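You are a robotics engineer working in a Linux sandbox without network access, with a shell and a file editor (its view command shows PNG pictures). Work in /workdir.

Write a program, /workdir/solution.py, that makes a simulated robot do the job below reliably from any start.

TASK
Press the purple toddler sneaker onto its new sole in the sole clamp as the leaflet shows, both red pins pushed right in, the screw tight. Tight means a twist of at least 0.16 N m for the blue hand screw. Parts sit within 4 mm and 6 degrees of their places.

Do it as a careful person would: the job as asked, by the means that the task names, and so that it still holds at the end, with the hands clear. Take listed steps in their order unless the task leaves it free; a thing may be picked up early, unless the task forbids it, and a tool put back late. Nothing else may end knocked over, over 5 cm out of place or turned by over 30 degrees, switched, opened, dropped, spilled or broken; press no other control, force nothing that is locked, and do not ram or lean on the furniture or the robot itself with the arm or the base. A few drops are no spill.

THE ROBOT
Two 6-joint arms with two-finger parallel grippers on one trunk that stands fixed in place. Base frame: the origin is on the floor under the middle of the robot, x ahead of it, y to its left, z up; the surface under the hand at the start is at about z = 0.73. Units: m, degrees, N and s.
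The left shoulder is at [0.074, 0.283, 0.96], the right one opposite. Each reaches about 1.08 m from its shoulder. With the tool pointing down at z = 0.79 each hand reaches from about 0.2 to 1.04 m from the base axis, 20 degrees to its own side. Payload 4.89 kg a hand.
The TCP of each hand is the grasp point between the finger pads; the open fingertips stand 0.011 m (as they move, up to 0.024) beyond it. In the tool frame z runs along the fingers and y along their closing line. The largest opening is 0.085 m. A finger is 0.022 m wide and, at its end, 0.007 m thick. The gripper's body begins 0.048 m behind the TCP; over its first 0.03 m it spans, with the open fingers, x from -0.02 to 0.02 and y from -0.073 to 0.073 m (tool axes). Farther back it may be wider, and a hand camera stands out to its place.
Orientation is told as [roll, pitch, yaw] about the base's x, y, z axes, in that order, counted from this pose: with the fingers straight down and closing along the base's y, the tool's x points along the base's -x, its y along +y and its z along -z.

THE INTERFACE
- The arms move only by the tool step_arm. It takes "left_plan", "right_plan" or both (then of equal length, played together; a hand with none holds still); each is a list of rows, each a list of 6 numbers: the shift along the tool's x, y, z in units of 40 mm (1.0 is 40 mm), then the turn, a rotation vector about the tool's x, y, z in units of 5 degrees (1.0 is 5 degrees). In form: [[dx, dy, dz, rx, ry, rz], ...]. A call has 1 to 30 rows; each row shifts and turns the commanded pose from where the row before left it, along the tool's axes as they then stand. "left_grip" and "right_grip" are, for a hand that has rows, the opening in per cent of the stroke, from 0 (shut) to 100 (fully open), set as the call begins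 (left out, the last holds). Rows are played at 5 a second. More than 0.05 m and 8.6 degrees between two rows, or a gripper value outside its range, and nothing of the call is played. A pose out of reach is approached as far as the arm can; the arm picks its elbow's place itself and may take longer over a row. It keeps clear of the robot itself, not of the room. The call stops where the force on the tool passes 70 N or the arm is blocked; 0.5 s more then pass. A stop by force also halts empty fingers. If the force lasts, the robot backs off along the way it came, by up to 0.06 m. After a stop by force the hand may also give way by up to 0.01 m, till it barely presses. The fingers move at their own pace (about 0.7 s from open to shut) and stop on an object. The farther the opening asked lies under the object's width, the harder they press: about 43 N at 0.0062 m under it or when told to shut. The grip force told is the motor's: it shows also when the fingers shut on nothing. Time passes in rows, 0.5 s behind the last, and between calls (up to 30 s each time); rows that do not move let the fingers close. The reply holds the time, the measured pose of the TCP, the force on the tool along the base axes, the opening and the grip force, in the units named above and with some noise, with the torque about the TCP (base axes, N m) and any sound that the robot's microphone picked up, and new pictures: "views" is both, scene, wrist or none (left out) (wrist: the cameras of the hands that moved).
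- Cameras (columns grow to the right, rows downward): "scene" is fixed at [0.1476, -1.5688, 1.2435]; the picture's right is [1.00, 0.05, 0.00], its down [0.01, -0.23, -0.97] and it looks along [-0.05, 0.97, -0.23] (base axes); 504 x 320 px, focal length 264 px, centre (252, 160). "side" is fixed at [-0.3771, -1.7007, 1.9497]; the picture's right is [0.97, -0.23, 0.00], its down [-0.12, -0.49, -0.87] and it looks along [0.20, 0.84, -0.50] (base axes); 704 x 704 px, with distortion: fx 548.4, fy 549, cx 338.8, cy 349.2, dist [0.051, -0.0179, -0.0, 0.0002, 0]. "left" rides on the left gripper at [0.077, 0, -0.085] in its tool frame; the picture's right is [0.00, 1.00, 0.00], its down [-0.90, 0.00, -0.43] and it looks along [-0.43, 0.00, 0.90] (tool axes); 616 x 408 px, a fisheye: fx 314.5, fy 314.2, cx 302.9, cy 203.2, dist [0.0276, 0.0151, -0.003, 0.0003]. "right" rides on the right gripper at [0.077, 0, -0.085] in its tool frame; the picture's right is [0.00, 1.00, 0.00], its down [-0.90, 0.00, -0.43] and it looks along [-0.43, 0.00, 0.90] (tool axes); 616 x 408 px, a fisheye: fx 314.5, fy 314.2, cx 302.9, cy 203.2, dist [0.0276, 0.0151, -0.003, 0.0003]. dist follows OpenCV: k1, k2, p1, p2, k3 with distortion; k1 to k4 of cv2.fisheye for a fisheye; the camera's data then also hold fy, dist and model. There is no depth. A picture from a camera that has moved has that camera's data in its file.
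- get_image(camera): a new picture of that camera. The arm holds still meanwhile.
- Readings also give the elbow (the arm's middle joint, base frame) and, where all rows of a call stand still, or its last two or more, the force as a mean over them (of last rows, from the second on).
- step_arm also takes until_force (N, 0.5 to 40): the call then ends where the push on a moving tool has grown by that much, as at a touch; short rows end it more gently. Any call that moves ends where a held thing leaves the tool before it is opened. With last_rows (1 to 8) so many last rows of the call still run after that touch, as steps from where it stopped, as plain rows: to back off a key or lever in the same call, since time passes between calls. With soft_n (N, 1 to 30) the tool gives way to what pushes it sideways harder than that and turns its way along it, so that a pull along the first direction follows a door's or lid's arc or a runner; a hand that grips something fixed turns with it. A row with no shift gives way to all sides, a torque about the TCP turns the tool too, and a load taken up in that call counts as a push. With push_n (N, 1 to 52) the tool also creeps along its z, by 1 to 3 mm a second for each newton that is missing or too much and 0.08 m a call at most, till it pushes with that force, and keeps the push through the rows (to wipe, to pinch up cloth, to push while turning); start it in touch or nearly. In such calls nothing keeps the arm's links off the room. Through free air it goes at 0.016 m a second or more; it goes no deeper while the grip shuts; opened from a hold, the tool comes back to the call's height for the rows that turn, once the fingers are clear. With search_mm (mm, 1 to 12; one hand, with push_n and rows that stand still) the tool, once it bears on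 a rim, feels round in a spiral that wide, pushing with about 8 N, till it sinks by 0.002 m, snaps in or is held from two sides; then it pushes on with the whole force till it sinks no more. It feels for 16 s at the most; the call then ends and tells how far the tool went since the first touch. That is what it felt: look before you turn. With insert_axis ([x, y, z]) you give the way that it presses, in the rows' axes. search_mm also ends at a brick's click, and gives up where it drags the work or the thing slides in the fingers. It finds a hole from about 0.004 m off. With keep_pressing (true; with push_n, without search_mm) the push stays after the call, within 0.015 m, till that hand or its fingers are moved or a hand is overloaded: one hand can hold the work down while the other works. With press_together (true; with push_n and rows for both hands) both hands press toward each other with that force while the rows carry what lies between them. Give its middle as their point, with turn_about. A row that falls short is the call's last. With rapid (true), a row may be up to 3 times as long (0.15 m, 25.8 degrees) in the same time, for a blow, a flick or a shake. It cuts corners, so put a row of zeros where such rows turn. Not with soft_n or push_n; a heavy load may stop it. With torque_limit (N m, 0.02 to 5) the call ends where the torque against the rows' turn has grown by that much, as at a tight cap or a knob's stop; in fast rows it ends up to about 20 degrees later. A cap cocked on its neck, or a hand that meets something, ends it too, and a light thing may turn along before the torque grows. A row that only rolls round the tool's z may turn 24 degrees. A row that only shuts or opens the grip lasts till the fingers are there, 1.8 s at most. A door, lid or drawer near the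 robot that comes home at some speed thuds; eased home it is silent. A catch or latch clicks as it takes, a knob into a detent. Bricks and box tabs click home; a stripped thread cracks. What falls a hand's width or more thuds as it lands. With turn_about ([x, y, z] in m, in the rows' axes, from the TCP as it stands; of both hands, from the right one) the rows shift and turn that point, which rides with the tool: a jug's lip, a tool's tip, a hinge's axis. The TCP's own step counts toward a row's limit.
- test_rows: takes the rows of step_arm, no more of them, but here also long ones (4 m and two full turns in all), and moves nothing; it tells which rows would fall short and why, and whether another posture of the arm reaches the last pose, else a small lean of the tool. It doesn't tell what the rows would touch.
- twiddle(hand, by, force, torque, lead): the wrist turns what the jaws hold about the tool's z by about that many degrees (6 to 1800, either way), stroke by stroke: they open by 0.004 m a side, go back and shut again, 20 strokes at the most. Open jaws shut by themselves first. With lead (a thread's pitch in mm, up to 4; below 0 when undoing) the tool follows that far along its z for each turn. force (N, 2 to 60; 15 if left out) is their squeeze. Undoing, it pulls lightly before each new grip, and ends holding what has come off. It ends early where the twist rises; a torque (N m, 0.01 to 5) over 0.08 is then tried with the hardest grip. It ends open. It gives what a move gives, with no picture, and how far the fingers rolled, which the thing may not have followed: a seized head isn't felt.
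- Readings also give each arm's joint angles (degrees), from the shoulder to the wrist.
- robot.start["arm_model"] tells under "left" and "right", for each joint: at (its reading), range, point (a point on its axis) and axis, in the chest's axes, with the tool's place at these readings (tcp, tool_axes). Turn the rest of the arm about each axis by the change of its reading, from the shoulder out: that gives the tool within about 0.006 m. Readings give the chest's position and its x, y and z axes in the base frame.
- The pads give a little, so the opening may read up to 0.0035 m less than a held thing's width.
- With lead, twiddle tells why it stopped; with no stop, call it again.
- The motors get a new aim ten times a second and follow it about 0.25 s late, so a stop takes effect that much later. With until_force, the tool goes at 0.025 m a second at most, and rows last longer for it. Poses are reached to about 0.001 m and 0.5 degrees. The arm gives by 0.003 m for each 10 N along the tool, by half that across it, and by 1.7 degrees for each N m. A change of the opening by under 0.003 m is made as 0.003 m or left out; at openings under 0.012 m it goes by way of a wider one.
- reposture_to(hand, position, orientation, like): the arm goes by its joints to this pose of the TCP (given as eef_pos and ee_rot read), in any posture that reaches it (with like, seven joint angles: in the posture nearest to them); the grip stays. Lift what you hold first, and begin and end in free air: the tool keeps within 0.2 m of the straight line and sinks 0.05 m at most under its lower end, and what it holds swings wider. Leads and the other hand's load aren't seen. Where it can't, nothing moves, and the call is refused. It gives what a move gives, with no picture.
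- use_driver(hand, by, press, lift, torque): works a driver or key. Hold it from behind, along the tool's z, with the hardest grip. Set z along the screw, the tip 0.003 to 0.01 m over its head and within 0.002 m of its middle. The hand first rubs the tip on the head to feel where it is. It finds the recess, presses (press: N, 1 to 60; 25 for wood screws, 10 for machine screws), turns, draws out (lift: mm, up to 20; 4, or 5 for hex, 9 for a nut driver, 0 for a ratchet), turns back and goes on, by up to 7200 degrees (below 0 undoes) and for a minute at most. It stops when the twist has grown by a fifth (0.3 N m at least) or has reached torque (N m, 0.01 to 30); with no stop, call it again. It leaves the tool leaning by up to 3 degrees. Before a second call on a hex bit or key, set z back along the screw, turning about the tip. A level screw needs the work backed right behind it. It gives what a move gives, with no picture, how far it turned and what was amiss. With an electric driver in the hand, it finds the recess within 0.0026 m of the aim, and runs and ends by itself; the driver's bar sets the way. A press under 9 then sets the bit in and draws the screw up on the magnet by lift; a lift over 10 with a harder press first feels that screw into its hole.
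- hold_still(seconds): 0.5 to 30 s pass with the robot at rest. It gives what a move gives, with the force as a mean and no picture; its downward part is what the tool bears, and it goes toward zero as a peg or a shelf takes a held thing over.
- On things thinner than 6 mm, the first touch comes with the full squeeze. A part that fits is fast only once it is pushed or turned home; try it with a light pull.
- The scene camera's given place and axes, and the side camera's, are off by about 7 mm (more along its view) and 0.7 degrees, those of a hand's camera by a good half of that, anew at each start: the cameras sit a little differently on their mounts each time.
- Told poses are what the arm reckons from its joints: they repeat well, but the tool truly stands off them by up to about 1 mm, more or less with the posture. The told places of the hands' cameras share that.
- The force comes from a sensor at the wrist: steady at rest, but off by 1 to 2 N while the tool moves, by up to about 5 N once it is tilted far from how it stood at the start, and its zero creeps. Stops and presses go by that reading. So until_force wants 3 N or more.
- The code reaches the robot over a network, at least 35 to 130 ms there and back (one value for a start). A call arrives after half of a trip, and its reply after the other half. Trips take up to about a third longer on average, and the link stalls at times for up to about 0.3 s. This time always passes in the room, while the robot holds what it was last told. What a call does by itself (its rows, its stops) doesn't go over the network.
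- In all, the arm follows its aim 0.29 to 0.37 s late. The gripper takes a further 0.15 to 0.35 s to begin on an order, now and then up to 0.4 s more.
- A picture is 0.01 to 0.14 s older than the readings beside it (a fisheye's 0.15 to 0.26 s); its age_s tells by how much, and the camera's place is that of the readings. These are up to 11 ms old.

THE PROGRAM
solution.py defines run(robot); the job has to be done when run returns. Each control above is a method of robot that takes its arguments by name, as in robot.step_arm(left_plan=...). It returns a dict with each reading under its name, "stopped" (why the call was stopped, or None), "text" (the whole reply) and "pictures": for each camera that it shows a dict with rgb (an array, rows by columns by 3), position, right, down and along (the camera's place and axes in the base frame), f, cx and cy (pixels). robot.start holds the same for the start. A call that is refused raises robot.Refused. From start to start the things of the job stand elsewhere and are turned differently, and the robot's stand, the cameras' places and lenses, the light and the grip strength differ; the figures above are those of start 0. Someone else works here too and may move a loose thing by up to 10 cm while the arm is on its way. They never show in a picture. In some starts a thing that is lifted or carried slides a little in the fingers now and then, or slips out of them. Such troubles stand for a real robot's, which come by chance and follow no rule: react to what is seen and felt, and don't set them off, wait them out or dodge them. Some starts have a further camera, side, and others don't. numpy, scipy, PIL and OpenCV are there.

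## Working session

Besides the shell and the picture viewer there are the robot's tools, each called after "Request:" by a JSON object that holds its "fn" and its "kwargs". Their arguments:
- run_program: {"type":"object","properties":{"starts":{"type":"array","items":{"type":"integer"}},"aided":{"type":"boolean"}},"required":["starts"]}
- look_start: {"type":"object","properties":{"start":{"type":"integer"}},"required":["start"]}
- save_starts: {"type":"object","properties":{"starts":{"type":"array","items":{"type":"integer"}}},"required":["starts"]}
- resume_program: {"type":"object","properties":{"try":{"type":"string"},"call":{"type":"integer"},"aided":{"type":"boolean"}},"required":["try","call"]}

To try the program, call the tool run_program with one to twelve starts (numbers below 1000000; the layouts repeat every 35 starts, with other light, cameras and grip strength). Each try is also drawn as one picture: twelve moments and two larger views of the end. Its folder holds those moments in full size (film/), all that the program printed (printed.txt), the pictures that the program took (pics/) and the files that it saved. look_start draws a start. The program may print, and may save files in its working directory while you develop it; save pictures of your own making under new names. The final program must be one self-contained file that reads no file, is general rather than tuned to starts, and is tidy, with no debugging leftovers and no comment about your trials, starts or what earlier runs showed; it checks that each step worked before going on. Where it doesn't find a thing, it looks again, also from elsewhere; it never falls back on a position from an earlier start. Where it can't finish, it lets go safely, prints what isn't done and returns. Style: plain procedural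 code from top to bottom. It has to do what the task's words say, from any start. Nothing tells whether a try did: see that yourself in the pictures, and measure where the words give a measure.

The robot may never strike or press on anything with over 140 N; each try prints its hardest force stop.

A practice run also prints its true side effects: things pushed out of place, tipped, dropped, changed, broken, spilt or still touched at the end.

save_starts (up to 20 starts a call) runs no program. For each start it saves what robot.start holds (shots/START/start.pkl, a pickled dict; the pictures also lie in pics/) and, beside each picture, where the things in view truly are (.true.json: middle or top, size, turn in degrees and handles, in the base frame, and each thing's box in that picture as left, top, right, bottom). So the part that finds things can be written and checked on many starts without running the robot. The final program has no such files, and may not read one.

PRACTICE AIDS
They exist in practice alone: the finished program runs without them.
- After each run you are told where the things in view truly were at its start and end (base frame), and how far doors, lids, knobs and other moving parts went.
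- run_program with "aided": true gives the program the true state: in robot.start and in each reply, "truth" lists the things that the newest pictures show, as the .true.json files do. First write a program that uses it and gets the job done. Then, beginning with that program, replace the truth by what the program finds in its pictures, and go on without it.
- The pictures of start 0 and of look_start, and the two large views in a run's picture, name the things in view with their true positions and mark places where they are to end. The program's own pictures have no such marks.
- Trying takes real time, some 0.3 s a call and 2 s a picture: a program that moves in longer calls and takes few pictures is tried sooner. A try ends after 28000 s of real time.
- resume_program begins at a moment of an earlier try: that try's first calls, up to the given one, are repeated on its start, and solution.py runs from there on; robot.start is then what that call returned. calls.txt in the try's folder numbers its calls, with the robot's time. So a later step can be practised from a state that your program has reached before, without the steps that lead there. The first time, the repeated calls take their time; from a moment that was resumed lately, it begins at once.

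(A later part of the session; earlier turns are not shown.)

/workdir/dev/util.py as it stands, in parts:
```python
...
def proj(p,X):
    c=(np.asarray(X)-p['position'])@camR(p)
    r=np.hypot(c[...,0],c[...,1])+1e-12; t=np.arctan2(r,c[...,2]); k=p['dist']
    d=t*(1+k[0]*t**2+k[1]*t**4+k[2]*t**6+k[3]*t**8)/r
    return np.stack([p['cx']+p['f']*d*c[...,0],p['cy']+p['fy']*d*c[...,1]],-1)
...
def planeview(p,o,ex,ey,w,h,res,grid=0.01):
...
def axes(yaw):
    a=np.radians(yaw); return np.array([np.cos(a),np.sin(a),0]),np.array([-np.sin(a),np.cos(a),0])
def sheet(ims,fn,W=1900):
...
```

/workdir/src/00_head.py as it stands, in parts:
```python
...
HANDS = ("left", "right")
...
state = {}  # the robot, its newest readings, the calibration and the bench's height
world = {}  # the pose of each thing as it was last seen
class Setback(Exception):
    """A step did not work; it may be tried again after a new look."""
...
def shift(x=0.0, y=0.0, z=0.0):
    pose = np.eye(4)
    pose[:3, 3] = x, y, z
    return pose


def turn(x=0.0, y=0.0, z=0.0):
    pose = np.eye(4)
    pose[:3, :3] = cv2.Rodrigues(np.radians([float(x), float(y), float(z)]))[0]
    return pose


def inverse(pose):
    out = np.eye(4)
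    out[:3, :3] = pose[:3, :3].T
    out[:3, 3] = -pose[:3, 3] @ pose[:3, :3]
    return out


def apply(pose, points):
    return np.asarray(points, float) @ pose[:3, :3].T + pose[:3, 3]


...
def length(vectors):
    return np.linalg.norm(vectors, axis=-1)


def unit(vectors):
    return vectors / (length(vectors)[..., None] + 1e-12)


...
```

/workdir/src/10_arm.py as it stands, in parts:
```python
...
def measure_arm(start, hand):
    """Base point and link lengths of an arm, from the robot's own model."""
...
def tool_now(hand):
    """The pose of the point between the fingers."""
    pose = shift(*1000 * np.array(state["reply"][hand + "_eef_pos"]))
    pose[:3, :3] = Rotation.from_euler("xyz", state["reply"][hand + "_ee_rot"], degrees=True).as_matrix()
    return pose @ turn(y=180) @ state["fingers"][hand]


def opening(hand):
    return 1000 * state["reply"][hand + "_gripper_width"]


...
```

```bash
cd /workdir/src; cat > 20_camera.py <<'E'
# ---------------------------------------------------------------- the hand cameras

MOUNT = np.array([77.0, 0.0, -85.0])


def make_view(hand, picture):
    """A picture with all that is known about the hand that took it."""
    told = shift(*1000 * np.array(picture["position"]))
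    told[:3, :3] = Rotation.from_matrix(np.array([picture[k] for k in ("right", "down", "along")]).T).as_matrix()
    return {"hand": hand, "told": told, "tool": tool_now(hand), "width": opening(hand), "rgb": picture["rgb"],
            "focal": np.array([picture["f"], picture.get("fy", picture["f"])]),
            "centre": np.array([picture["cx"], picture["cy"]]), "dist": np.array(picture["dist"])[:4]}


def camera(view):
    return view["told"] @ state["mount"][view["hand"]]


def lens_scale(view, angle):
    return np.polyval([*view["dist"][::-1], 1.0], angle * angle)


def project(view, points):
    """Pixels at which points of the base frame appear."""
    local = apply(inverse(camera(view)), points)
    radius = np.hypot(local[..., 0], local[..., 1]) + 1e-9
    angle = np.arctan2(radius, local[..., 2])
    return view["centre"] + view["focal"] * local[..., :2] * (angle * lens_scale(view, angle) / radius)[..., None]


def rays(view, pixels):
    """Directions, in the camera's axes, in which pixels look."""
    flat = (pixels - view["centre"]) / view["focal"]
    angle = radius = length(flat)
    for _ in range(8):
        angle = radius / lens_scale(view, angle)
    return np.concatenate([unit(flat) * np.sin(angle)[..., None], np.cos(angle)[..., None]], axis=-1)


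def sample(image, pixels):
    """The image at a two-dimensional array of pixels; zero outside it."""
    return cv2.remap(image, pixels.astype(np.float32), None, cv2.INTER_LINEAR)


def match_features(views):
    """Pairs of rays that seem to meet: the indices of the two views and a direction in each."""
    finder, matcher = cv2.SIFT_create(nfeatures=1500, contrastThreshold=0.01), cv2.BFMatcher()
    found, pairs = [], []
    for view in views:
        free = cv2.erode(free_pixels(view), np.ones((15, 15), np.uint8))
        points, looks = finder.detectAndCompute(cv2.cvtColor(view["rgb"], cv2.COLOR_RGB2GRAY), free)
        found.append((rays(view, np.array([point.pt for point in points]).reshape(-1, 2) - 0.25), looks))
    for i, j in itertools.combinations(range(len(views)), 2):
        if min(len(found[i][0]), len(found[j][0])) > 1:
            pairs += [(i, j, found[i][0][best.queryIdx], found[j][0][best.trainIdx])
                      for best, other in matcher.knnMatch(found[i][1], found[j][1], k=2)
                      if best.distance < 0.75 * other.distance]
    return [np.array(column) for column in zip(*pairs)]


def cross_rays(cameras, pairs):
    """By how many pixels each pair of rays misses, and where they come nearest."""
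    first, second = cameras[pairs[0]], cameras[pairs[1]]
    a, b = np.einsum("nij,nj->ni", first[:, :3, :3], pairs[2]), np.einsum("nij,nj->ni", second[:, :3, :3], pairs[3])
    base, normal = second[:, :3, 3] - first[:, :3, 3], np.cross(a, b)
    miss = 300 * (normal * base).sum(1) / (np.hypot(length(np.cross(base, a)), length(np.cross(base, b))) + 1e-9)
    depth = (np.cross(base, b) * normal).sum(1) / ((normal * normal).sum(1) + 1e-12)
    return miss, first[:, :3, 3] + a * depth[:, None]


def mounted(errors, views):
    for hand, error in zip(HANDS, errors.reshape(2, 6)):
        state["mount"][hand] = shift(*error[:3]) @ turn(*error[3:] / 5)
    return np.array([camera(view) for view in views])


def calibrate(views):
    """Finds how the cameras sit on their mounts, and the height of the bench, from what several views share."""
    pairs, errors = match_features(views), np.zeros(12)
    for limit in (20, 6, 1.5):
        miss, points = cross_rays(mounted(errors, views), pairs)
        good = (abs(miss) < limit) & (abs(points[:, 2] - state["bench"] - 100) < 170)
        if good.sum() < 100:
            raise Setback("the cameras could not be calibrated")
        kept = [column[good] for column in pairs]
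        errors = least_squares(lambda e: np.r_[cross_rays(mounted(e, views), kept)[0], e / 20], errors,
                               loss="cauchy", f_scale=limit / 4).x
    heights = cross_rays(mounted(errors, views), kept)[1][:, 2]
    for band in (12, 5, 2.5, 1.5, 1.5):
        state["bench"] = float(np.median(heights[abs(heights - state["bench"]) < band]))
    return errors, good.sum(), (abs(heights - state["bench"]) < band).sum()


E
cat > ../dev/env.py <<'E'
import glob, pickle, sys, time
for _f in sorted(glob.glob('/workdir/src/*.py')): exec(compile(open(_f).read(), _f, 'exec'))
from util import sheet
np.set_printoptions(precision=2, suppress=True, linewidth=170)
_s=pickle.load(open('/workdir/shots/0/start.pkl','rb'))
def reset():
    state.clear(); world.clear()
    state.update(reply=_s, arm={h: measure_arm(_s, h) for h in HANDS}, fingers={h: np.eye(4) for h in HANDS}, mount={h: np.eye(4) for h in HANDS}, bench=730.0, held={}, done=[], heading={})
def load_survey(d):
    reset()
    log,tr=pickle.load(open(d+'/log.pkl','rb')); V=[]
    for h,T,w,p in log:
        v=make_view(h,p); v['tool']=T; v['width']=w; V.append(v)
    return V,list({(t['name'],tuple(t['centre'])):t for t in tr}.values())
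SUR=sorted(glob.glob('/workdir/runs/006_*'),key=lambda d:int(d.split('start')[1]))
E
cd ../dev; python3 - <<'E'
exec(open('env.py').read())
def free_pixels(v):
    m=np.ones((408,616),np.uint8); m[250:,:205]=0; m[250:,420:]=0; m[390:]=0; return m
for d in SUR:
    V,tr=load_survey(d); t=time.time(); print(d[-7:],*calibrate(V),round(state['bench'],2),round(time.time()-t,1))
ims=[]
for d in [SUR[i] for i in (0,6,7,11)]:
    V,tr=load_survey(d)
    for k in (4,11):
        f=cv2.GaussianBlur(V[k]['rgb'].astype(np.float32),(0,0),1); L=np.log(f+4)
        a=L[...,0]-L[...,1]; b=L[...,1]-L[...,2]; m=(a>0.08)&(b>0.15)&(f[...,0]>50); a0,b0=np.median(a[m]),np.median(b[m]); print(a0,b0)
        ims+=[V[k]['rgb'][:330,90:530,::-1],np.clip(128+900*(a-b*a0/b0),0,255).astype(np.uint8)[:330,90:530]] if k==4 else [V[k]['rgb'][:330,90:530,::-1],np.clip(128+300*(a+b-a0-b0),0,255).astype(np.uint8)[:330,90:530]]
sheet(ims,'../v/a.png')
E
```

```text
_start0 [ 2.52 -2.73 -0.42 -0.95 -1.47 -0.07  2.93  0.5  -5.   -0.96 -1.96  1.73] 1205 242 729.4 1.6
_start1 [ 2.14 -0.86 -1.4  -1.47 -0.62 -0.91 -0.33  1.5   5.07  0.46 -0.95 -0.19] 1614 361 730.41 1.6
_start2 [-0.65 -1.31 -3.63  0.06 -2.07 -1.57  0.21  0.02  8.39 -0.23  0.66  1.93] 1588 288 729.48 1.7
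_start4 [ 2.91 -2.54  8.51 -1.16  1.67 -1.55 -4.83  2.61  4.3   0.68 -2.27  1.24] 1438 375 729.93 1.6
_start5 [ 2.18  2.91  2.29 -0.85  0.29 -1.5   5.85 -2.14  1.08  0.49  0.36  0.87] 1240 149 729.97 1.7
_start7 [ 2.68  7.66  3.95  0.19  1.05 -2.4   0.54  0.85  0.74 -1.04 -1.02 -0.6 ] 2229 875 730.32 1.7
_start9 [ 1.66  0.34  3.22 -2.45 -2.12  1.42  0.12 -0.34 -3.34 -0.28  0.86 -0.88] 1428 334 730.11 1.6
start10 [ 3.12  0.92 -0.63 -0.85 -1.43  0.91  2.49  4.68 12.02  0.29 -1.82 -0.38] 2338 1004 729.5 1.7
start12 [-0.89  0.52 -0.24  0.37 -1.63  2.54  1.58  0.76 -3.67 -0.36 -2.86 -0.72] 1694 522 731.45 1.6
start15 [ 0.76 -0.93 -4.79 -0.57 -2.82  0.06  1.26  0.89  3.14 -1.56  1.28 -1.2 ] 1647 503 729.87 1.6
start24 [ 0.2  -2.01  0.45 -0.61  0.96 -1.87 -1.39  1.38 -0.87  0.26 -0.65 -1.22] 1831 408 729.35 1.6
start31 [ 0.39 -1.3   1.32  0.1   0.16  1.16  3.25  3.16  1.77 -2.63  1.52  0.55] 1718 512 730.73 1.7
0.17979717 0.32789397
0.16637564 0.37923908
0.14549208 0.24925256
0.19363451 0.2706108
0.17568207 0.32362843
0.18279982 0.32083368
0.15270233 0.28582335
0.17558718 0.31198406
```

View /workdir/v/a.png

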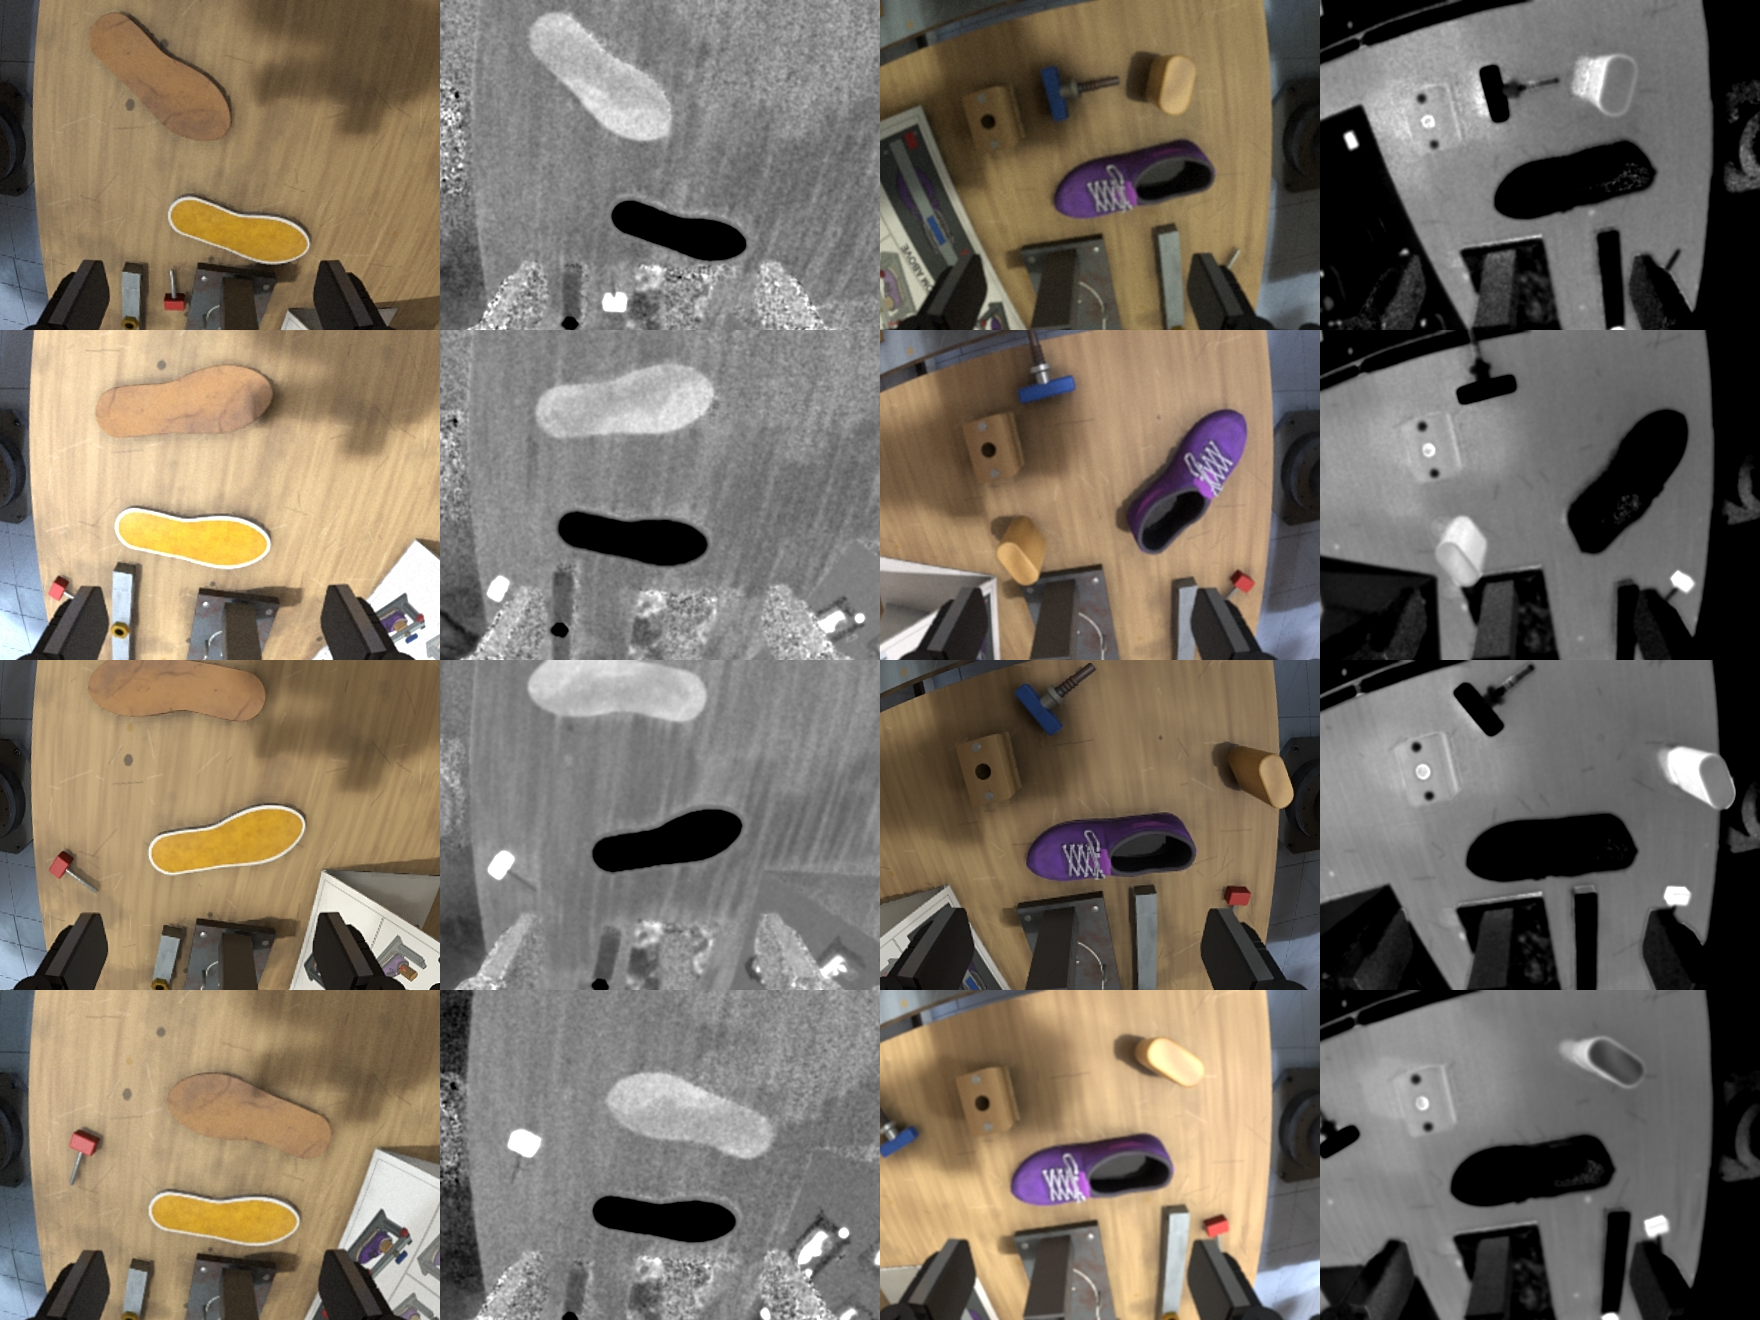

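```bash
cd /workdir/dev; python3 - <<'E'
from util import *
from scipy.ndimage import map_coordinates, gaussian_filter1d
from scipy.interpolate import CubicSpline
np.set_printoptions(precision=1, suppress=True, linewidth=170)
Q=pickle.load(open('Q3.pkl','rb'))
ctl=np.array([(-89,0),(-86,12),(-78,21),(-66,25.5),(-50,25.2),(-30,23.5),(-12,22.6),(0,25),(18,30.5),(40,33.5),(60,30.5),(78,20),(88.7,4),(82,-11),(70,-22),(55,-30),(36,-33),(15,-31),(-5,-27.6),(-25,-26.6),(-48,-26),(-66,-25.5),(-78,-21),(-86,-12)],float)
t=np.roll(ctl,-1,0)-np.roll(ctl,1,0); n=np.c_[-t[:,1],t[:,0]]; n/=np.linalg.norm(n,axis=1)[:,None]
s=np.arange(-2,2.01,0.1)
def meas(views,o,yaw,ridge):
    ex,ey=axes(yaw); out=[]
    for i in views:
        P=ctl[:,None]+n[:,None]*s[None,:,None]; uv=proj(Q[i],np.array(o)+P[...,:1]*ex+P[...,1:]*ey)
        g=gaussian_filter1d(map_coordinates(Q[i]['rgb'][...,2].astype(float),[uv[...,1],uv[...,0]],order=3),3,axis=1,mode='nearest')
        out.append(s[g.argmax(1)] if ridge else s[np.gradient(g,axis=1).argmin(1)])
    return np.median(out,0)
print(meas((46,41,38),[0.885,0.213,0.74],170,0)); m=meas((24,26,28,29,52),[0.86,-0.02,0.7467],-90,1); print(m)
print((ctl+n*(m-0.0)[:,None]).round(1).tolist())
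# sneaker hull
ex,ey=axes(86); o=np.array([0.767,-0.262,0.73])
U,V,Z=np.meshgrid(np.arange(-92,92.1,1),np.arange(-36,36.1,0.5),np.arange(0,62,1),indexing='ij')
X=o+(U[...,None]*ex+V[...,None]*ey+Z[...,None]*np.array([0,0,1]))/1000
keep=np.ones(U.shape,bool)
for i in (1,2,3,4,5,6,7,8,10,11,12,13,14,15,16,17,18,19,21,22,23,24,27):
    f=Q[i]['rgb'].astype(np.float32); w=cv2.GaussianBlur(np.log(f[...,0]+6)-np.log(f[...,2]+6),(0,0),0.7)
    bg=((w>0.33)&(f[...,0]>35)).astype(np.float32)
    if i in (17,22,21): bg=np.maximum(bg,cv2.morphologyEx((f[...,1]>150).astype(np.float32),cv2.MORPH_OPEN,np.ones((5,5))))
    uv=proj(Q[i],X[keep]); keep[keep]=map_coordinates(bg,[uv[:,1],uv[:,0]],order=1)<0.5
for u in (-87,-84,-78,-70,-60,-45,-30,-15,0,15,30,45,60,72,80,85,87):
    k=keep[u+92]; zs=np.where(k.any(0))[0]
    print(u,zs.min() if len(zs) else None,zs.max() if len(zs) else None,' '.join('%d:%.1f,%.1f'%(z,V[0,k[:,z],0].min(),V[0,k[:,z],0].max()) for z in (1,5,10,18,26,34,42,50) if k[:,z].any()))
ims=[planeview(Q[i],o+[0,0,z],ex,ey,0.19,0.08,0.0003) for i,z in ((11,0.045),(12,0.045),(4,0.045),(11,0.003),(12,0.003),(13,0.003))]
ims+=[planeview(Q[i],o+[0,0,0.03],ex,[0,0,1],0.19,0.1,0.0003) for i in (22,17)]
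ims.append(cv2.resize((keep.any(1).T[::-1]*255).astype(np.uint8),None,fx=3.33,fy=3.33))
sheet(ims,'../v/a.png',1950)
E
```

```text
[-2. -2. -2. -2. -2. -2. -2. -2. -2. -2. -2. -2. -2. -2. -2. -2. -2. -2. -2. -2. -2. -2. -2. -2.]
[-2. -2. -2. -2. -2. -2. -2. -2. -2. -2. -2. -2. -2. -2. -2. -2. -2. -2. -2. -2. -2. -2. -2. -2.]
[[-87.0, 0.0], [-84.2, 11.1], [-76.9, 19.3], [-65.7, 23.5], [-50.1, 23.2], [-30.1, 21.5], [-11.9, 20.6], [0.5, 23.1], [18.4, 28.5], [40.0, 31.5], [59.3, 28.6], [76.6, 18.5], [86.7, 3.7], [80.4, -9.8], [68.8, -20.4], [54.4, -28.1], [36.0, -31.0], [15.3, -29.0], [-4.8, -25.6], [-24.9, -24.6], [-47.9, -24.0], [-65.7, -23.5], [-76.9, -19.3], [-84.2, -11.1]]
-87 0 49 1:-3.0,6.5 5:-11.0,7.0 10:-10.5,4.5 18:-7.5,3.0 26:-6.0,2.5 34:-4.5,1.5 42:-3.0,0.0
-84 2 56 5:-15.0,14.0 10:-15.5,13.0 18:-16.5,12.5 26:-14.5,11.5 34:-12.0,10.5 42:-10.0,9.5 50:-7.0,6.5
-78 6 59 10:-21.5,-5.0 18:-22.0,19.5 26:-20.0,18.5 34:-19.0,18.0 42:-18.0,17.0 50:-15.5,14.5
-70 11 60 18:-24.5,3.5 26:-23.5,23.0 34:-23.0,22.5 42:-21.5,21.0 50:-19.0,18.0
-60 18 61 18:-25.5,-25.5 26:-24.5,5.5 34:-23.5,23.0 42:-22.5,21.5 50:-19.0,18.5
-45 27 56 34:-24.5,-4.0 42:-24.0,21.5 50:-9.0,15.5
-30 27 57 34:-25.5,-6.0 42:-25.0,12.0 50:-19.0,17.0
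-15 23 55 26:-27.0,-18.5 34:-26.5,-0.5 42:-25.5,18.5 50:-23.0,17.0
0 0 58 1:-29.0,23.0 5:-29.5,25.0 10:-30.0,24.0 18:-29.5,23.5 26:-28.0,22.5 34:-26.0,21.0 42:-23.5,18.5 50:-19.0,14.0
15 0 51 1:-32.0,27.5 5:-32.0,29.0 10:-32.0,28.5 18:-31.0,27.5 26:-30.0,26.0 34:-27.5,25.0 42:-19.5,18.5 50:0.0,5.0
30 0 47 1:-33.0,30.5 5:-33.5,32.0 10:-32.5,31.0 18:-31.0,29.5 26:-26.5,27.0 34:-19.0,22.0 42:2.0,9.5
45 0 42 1:-32.0,31.5 5:-32.5,33.0 10:-32.0,31.5 18:-29.5,29.0 26:-22.5,23.5 34:-4.5,16.0 42:18.0,19.5
60 0 37 1:-28.0,29.0 5:-28.0,29.5 10:-27.0,29.5 18:-24.0,26.5 26:-15.5,23.0 34:7.0,18.0
72 0 29 1:-19.0,22.0 5:-20.0,24.5 10:-19.5,24.5 18:-17.0,20.5 26:-6.5,15.0
80 0 24 1:-10.5,16.5 5:-12.5,19.0 10:-13.5,17.5 18:-10.0,14.5
85 0 19 1:-3.5,10.5 5:-6.0,13.5 10:-4.5,12.0 18:-2.0,4.0
87 1 16 1:4.5,5.0 5:-1.5,9.5 10:1.0,7.5
```

View /workdir/v/a.png

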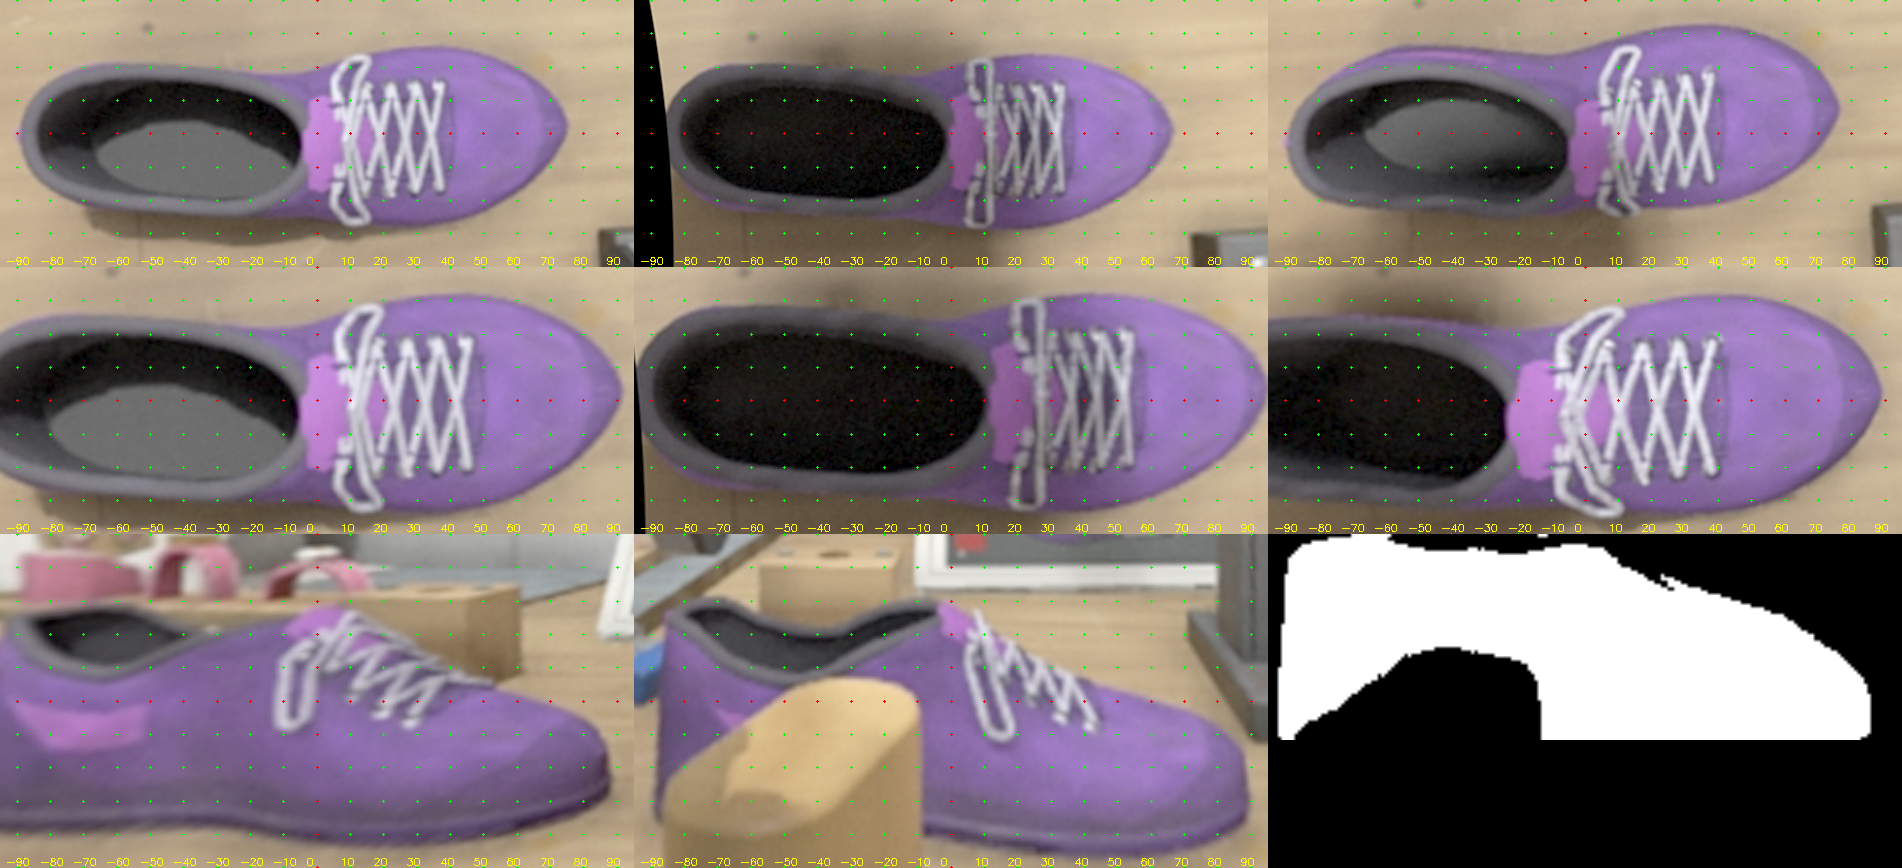

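```bash
cd /workdir && ls && ls src dev runs && cat src/00_head.py src/10_arm.py
```

```text
dev
mont.py
pics
runs
shots
solution.py
src
start0
v
dev:
Q3.pkl
ba0.py
base0.py
env.py
kin0.py
m.py
util.py

runs:
003_start0
004_start3
005_start3
006_start0
006_start1
006_start10
006_start12
006_start15
006_start2
006_start24
006_start31
006_start4
006_start5
006_start7
006_start9

src:
00_head.py
10_arm.py
20_camera.py
"""Presses the sneaker onto its sole: pad, sole, sneaker, block, beam, two pins, hand screw.

Lengths are in millimetres and angles in degrees; a pose is a 4 x 4 matrix in the base frame.
"""
import itertools

import cv2
import numpy as np
from scipy.interpolate import CubicSpline
from scipy.optimize import least_squares
from scipy.spatial.transform import Rotation

HANDS = ("left", "right")
SIDE = {"left": 1.0, "right": -1.0}
OPEN = 85.0

state = {}  # the robot, its newest readings, the calibration and the bench's height
world = {}  # the pose of each thing as it was last seen


class Setback(Exception):
    """A step did not work; it may be tried again after a new look."""


# ---------------------------------------------------------------- poses

def shift(x=0.0, y=0.0, z=0.0):
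    pose = np.eye(4)
    pose[:3, 3] = x, y, z
    return pose


def turn(x=0.0, y=0.0, z=0.0):
    pose = np.eye(4)
    pose[:3, :3] = cv2.Rodrigues(np.radians([float(x), float(y), float(z)]))[0]
    return pose


def inverse(pose):
    out = np.eye(4)
    out[:3, :3] = pose[:3, :3].T
    out[:3, 3] = -pose[:3, 3] @ pose[:3, :3]
    return out


def apply(pose, points):
    return np.asarray(points, float) @ pose[:3, :3].T + pose[:3, 3]


def rotvec(pose):
    return Rotation.from_matrix(pose[:3, :3]).as_rotvec(degrees=True)


def length(vectors):
    return np.linalg.norm(vectors, axis=-1)


def unit(vectors):
    return vectors / (length(vectors)[..., None] + 1e-12)


def nudged(pose, move, spin=(0, 0, 0)):
    """The pose shifted along the base's axes and turned about them at its own origin."""
    out = turn(*spin) @ pose
    out[:3, 3] = pose[:3, 3] + move
    return out


def apart(a, b):
    """Distance and angle between two poses."""
    return length(a[:3, 3] - b[:3, 3]), length(rotvec(inverse(a) @ b))


def between(a, b, share):
    return nudged(a, share * (b[:3, 3] - a[:3, 3]), share * rotvec(b @ inverse(a)))


def pointing_down(x, y, z, yaw=0.0, lean=0.0):
    """A tool pose whose fingers point down, then lean away from the robot."""
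    return shift(x, y, z) @ turn(y=-lean) @ turn(z=yaw) @ turn(y=180)


# ---------------------------------------------------------------- the arms

def measure_arm(start, hand):
    """Base point and link lengths of an arm, from the robot's own model."""
    model = start["arm_model"][hand]
    point, axis = 1000 * np.array(model["point"]), np.array(model["axis"])
    return {"base": point[0] + 1000 * np.array(start["chest position"]),
            "upper": length(np.cross(point[3] - point[1], axis[1])),
            "fore": length(np.cross(point[4] - point[3], axis[1])),
            "offset": (point[5] - point[0]) @ axis[1],
            "wrist": abs((point[6] - point[5]) @ axis[5]),
            "tool": abs((1000 * np.array(model["tcp"]) - point[5]) @ axis[6])}


def joints_for(hand, pose, bend=12.0):
    """Joint angles for a tool pose, elbow up and bent by at least that much, or None."""
    arm, sign = state["arm"][hand], -SIDE[hand]
    wrist = pose[:3, 3] - arm["tool"] * pose[:3, 2] - arm["base"]
    radius = np.hypot(wrist[0], wrist[1])
    if radius < 330:
        return None
    pan = np.arctan2(wrist[1], wrist[0]) - np.arcsin(arm["offset"] / radius)
    ahead, left = np.array([np.cos(pan), np.sin(pan), 0]), np.array([-np.sin(pan), np.cos(pan), 0])
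    link = unit(np.array([0, 0, pose[:3, 2] @ ahead]) - pose[2, 2] * ahead)
    end = wrist - arm["wrist"] * link
    cosine = ((end @ ahead) ** 2 + end[2] ** 2 - arm["upper"] ** 2 - arm["fore"] ** 2) / (2 * arm["upper"] * arm["fore"])
    if abs(cosine) > 1:
        return None
    elbow = np.arccos(cosine)
    lift = np.arctan2(end @ ahead, end[2]) - np.arctan2(arm["fore"] * np.sin(elbow), arm["upper"] + arm["fore"] * cosine)
    joints = np.degrees([sign * pan, lift, elbow, lift + elbow + np.arctan2(link[2], link @ ahead),
                         np.arccos(np.clip(sign * pose[:3, 2] @ left, -1, 1)),
                         sign * np.arctan2(link @ pose[:3, 1], -link @ pose[:3, 0])])
    inside = (joints > [-60, -40, bend, 10, 28, -172]) & (joints < [70, 105, 150, 255, 152, 172])
    return joints if inside.all() else None


def links_at(hand, joints):
    """The tool's pose, and the elbow and the three wrist joints as points."""
    arm, sign = state["arm"][hand], -SIDE[hand]
    elbow = shift(*arm["base"]) @ turn(z=sign * joints[0]) @ turn(y=joints[1]) @ shift(z=arm["upper"])
    first = elbow @ turn(y=joints[2]) @ shift(z=arm["fore"])
    second = first @ shift(y=arm["offset"]) @ turn(y=-joints[3])
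    third = second @ shift(x=arm["wrist"]) @ turn(x=sign * (90 - joints[4]))
    tool = third @ turn(y=180) @ turn(z=sign * joints[5]) @ shift(z=arm["tool"])
    return tool, np.array([pose[:3, 3] for pose in (elbow, first, second, third)])


def joints_now(hand):
    return np.delete(state["reply"][hand + "_joint angles"], 2)


def tool_now(hand):
    """The pose of the point between the fingers."""
    pose = shift(*1000 * np.array(state["reply"][hand + "_eef_pos"]))
    pose[:3, :3] = Rotation.from_euler("xyz", state["reply"][hand + "_ee_rot"], degrees=True).as_matrix()
    return pose @ turn(y=180) @ state["fingers"][hand]


def opening(hand):
    return 1000 * state["reply"][hand + "_gripper_width"]


def force(hand):
    reply = state["reply"]
    return np.array(reply.get(hand + "_mean force", reply[hand + "_ft_force"]))


def play(hand, poses, width=None, rest=0, **options):
    """Takes the tool through these poses, one row each, and then rests for some rows."""
    rows, last = [], tool_now(hand)
    for pose in poses:
        step = inverse(last) @ pose
        rows.append(np.r_[step[:3, 3] / 40, rotvec(step) / 5].tolist())
        last = pose
    rows += [[0.0] * 6] * rest
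    if width is not None:
        options[hand + "_grip"] = float(np.clip(100 * width / OPEN, 0, 100))
    for first in range(0, len(rows), 30):
        state["reply"] = state["robot"].step_arm(**{hand + "_plan": rows[first:first + 30]}, **options)
        if state["reply"]["stopped"]:
            break
    return state["reply"]["stopped"]


def straight(a, b, pace):
    """Poses on the straight way from a to b, at most that many millimetres apart."""
    distance, angle = apart(a, b)
    count = int(max(distance / pace, angle / min(pace, 7.0))) + 1
    return [between(a, b, (i + 1) / count) for i in range(count)]


def swing(hand, stops, pace):
    """Poses on the way through these joint angles, with a soft start and end."""
    dense = [links_at(hand, a + (b - a) * share)[0]
             for a, b in zip(stops, stops[1:]) for share in np.linspace(0, 1, int(abs(b - a).max() * 4) + 2)]
    steps = np.array([apart(a, b) for a, b in zip(dense, dense[1:])])
    gone = np.r_[0, np.cumsum(np.maximum(steps[:, 0] / pace, steps[:, 1] / 7.5))]
    count = int(gone[-1]) + 3
    speed = np.minimum(1, np.minimum(np.arange(1, count + 1), np.arange(count, 0, -1)) / 3)
    marks = np.searchsorted(gone, gone[-1] * np.cumsum(speed) / speed.sum() - 1e-9)
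    return [dense[i] for i in marks]
```

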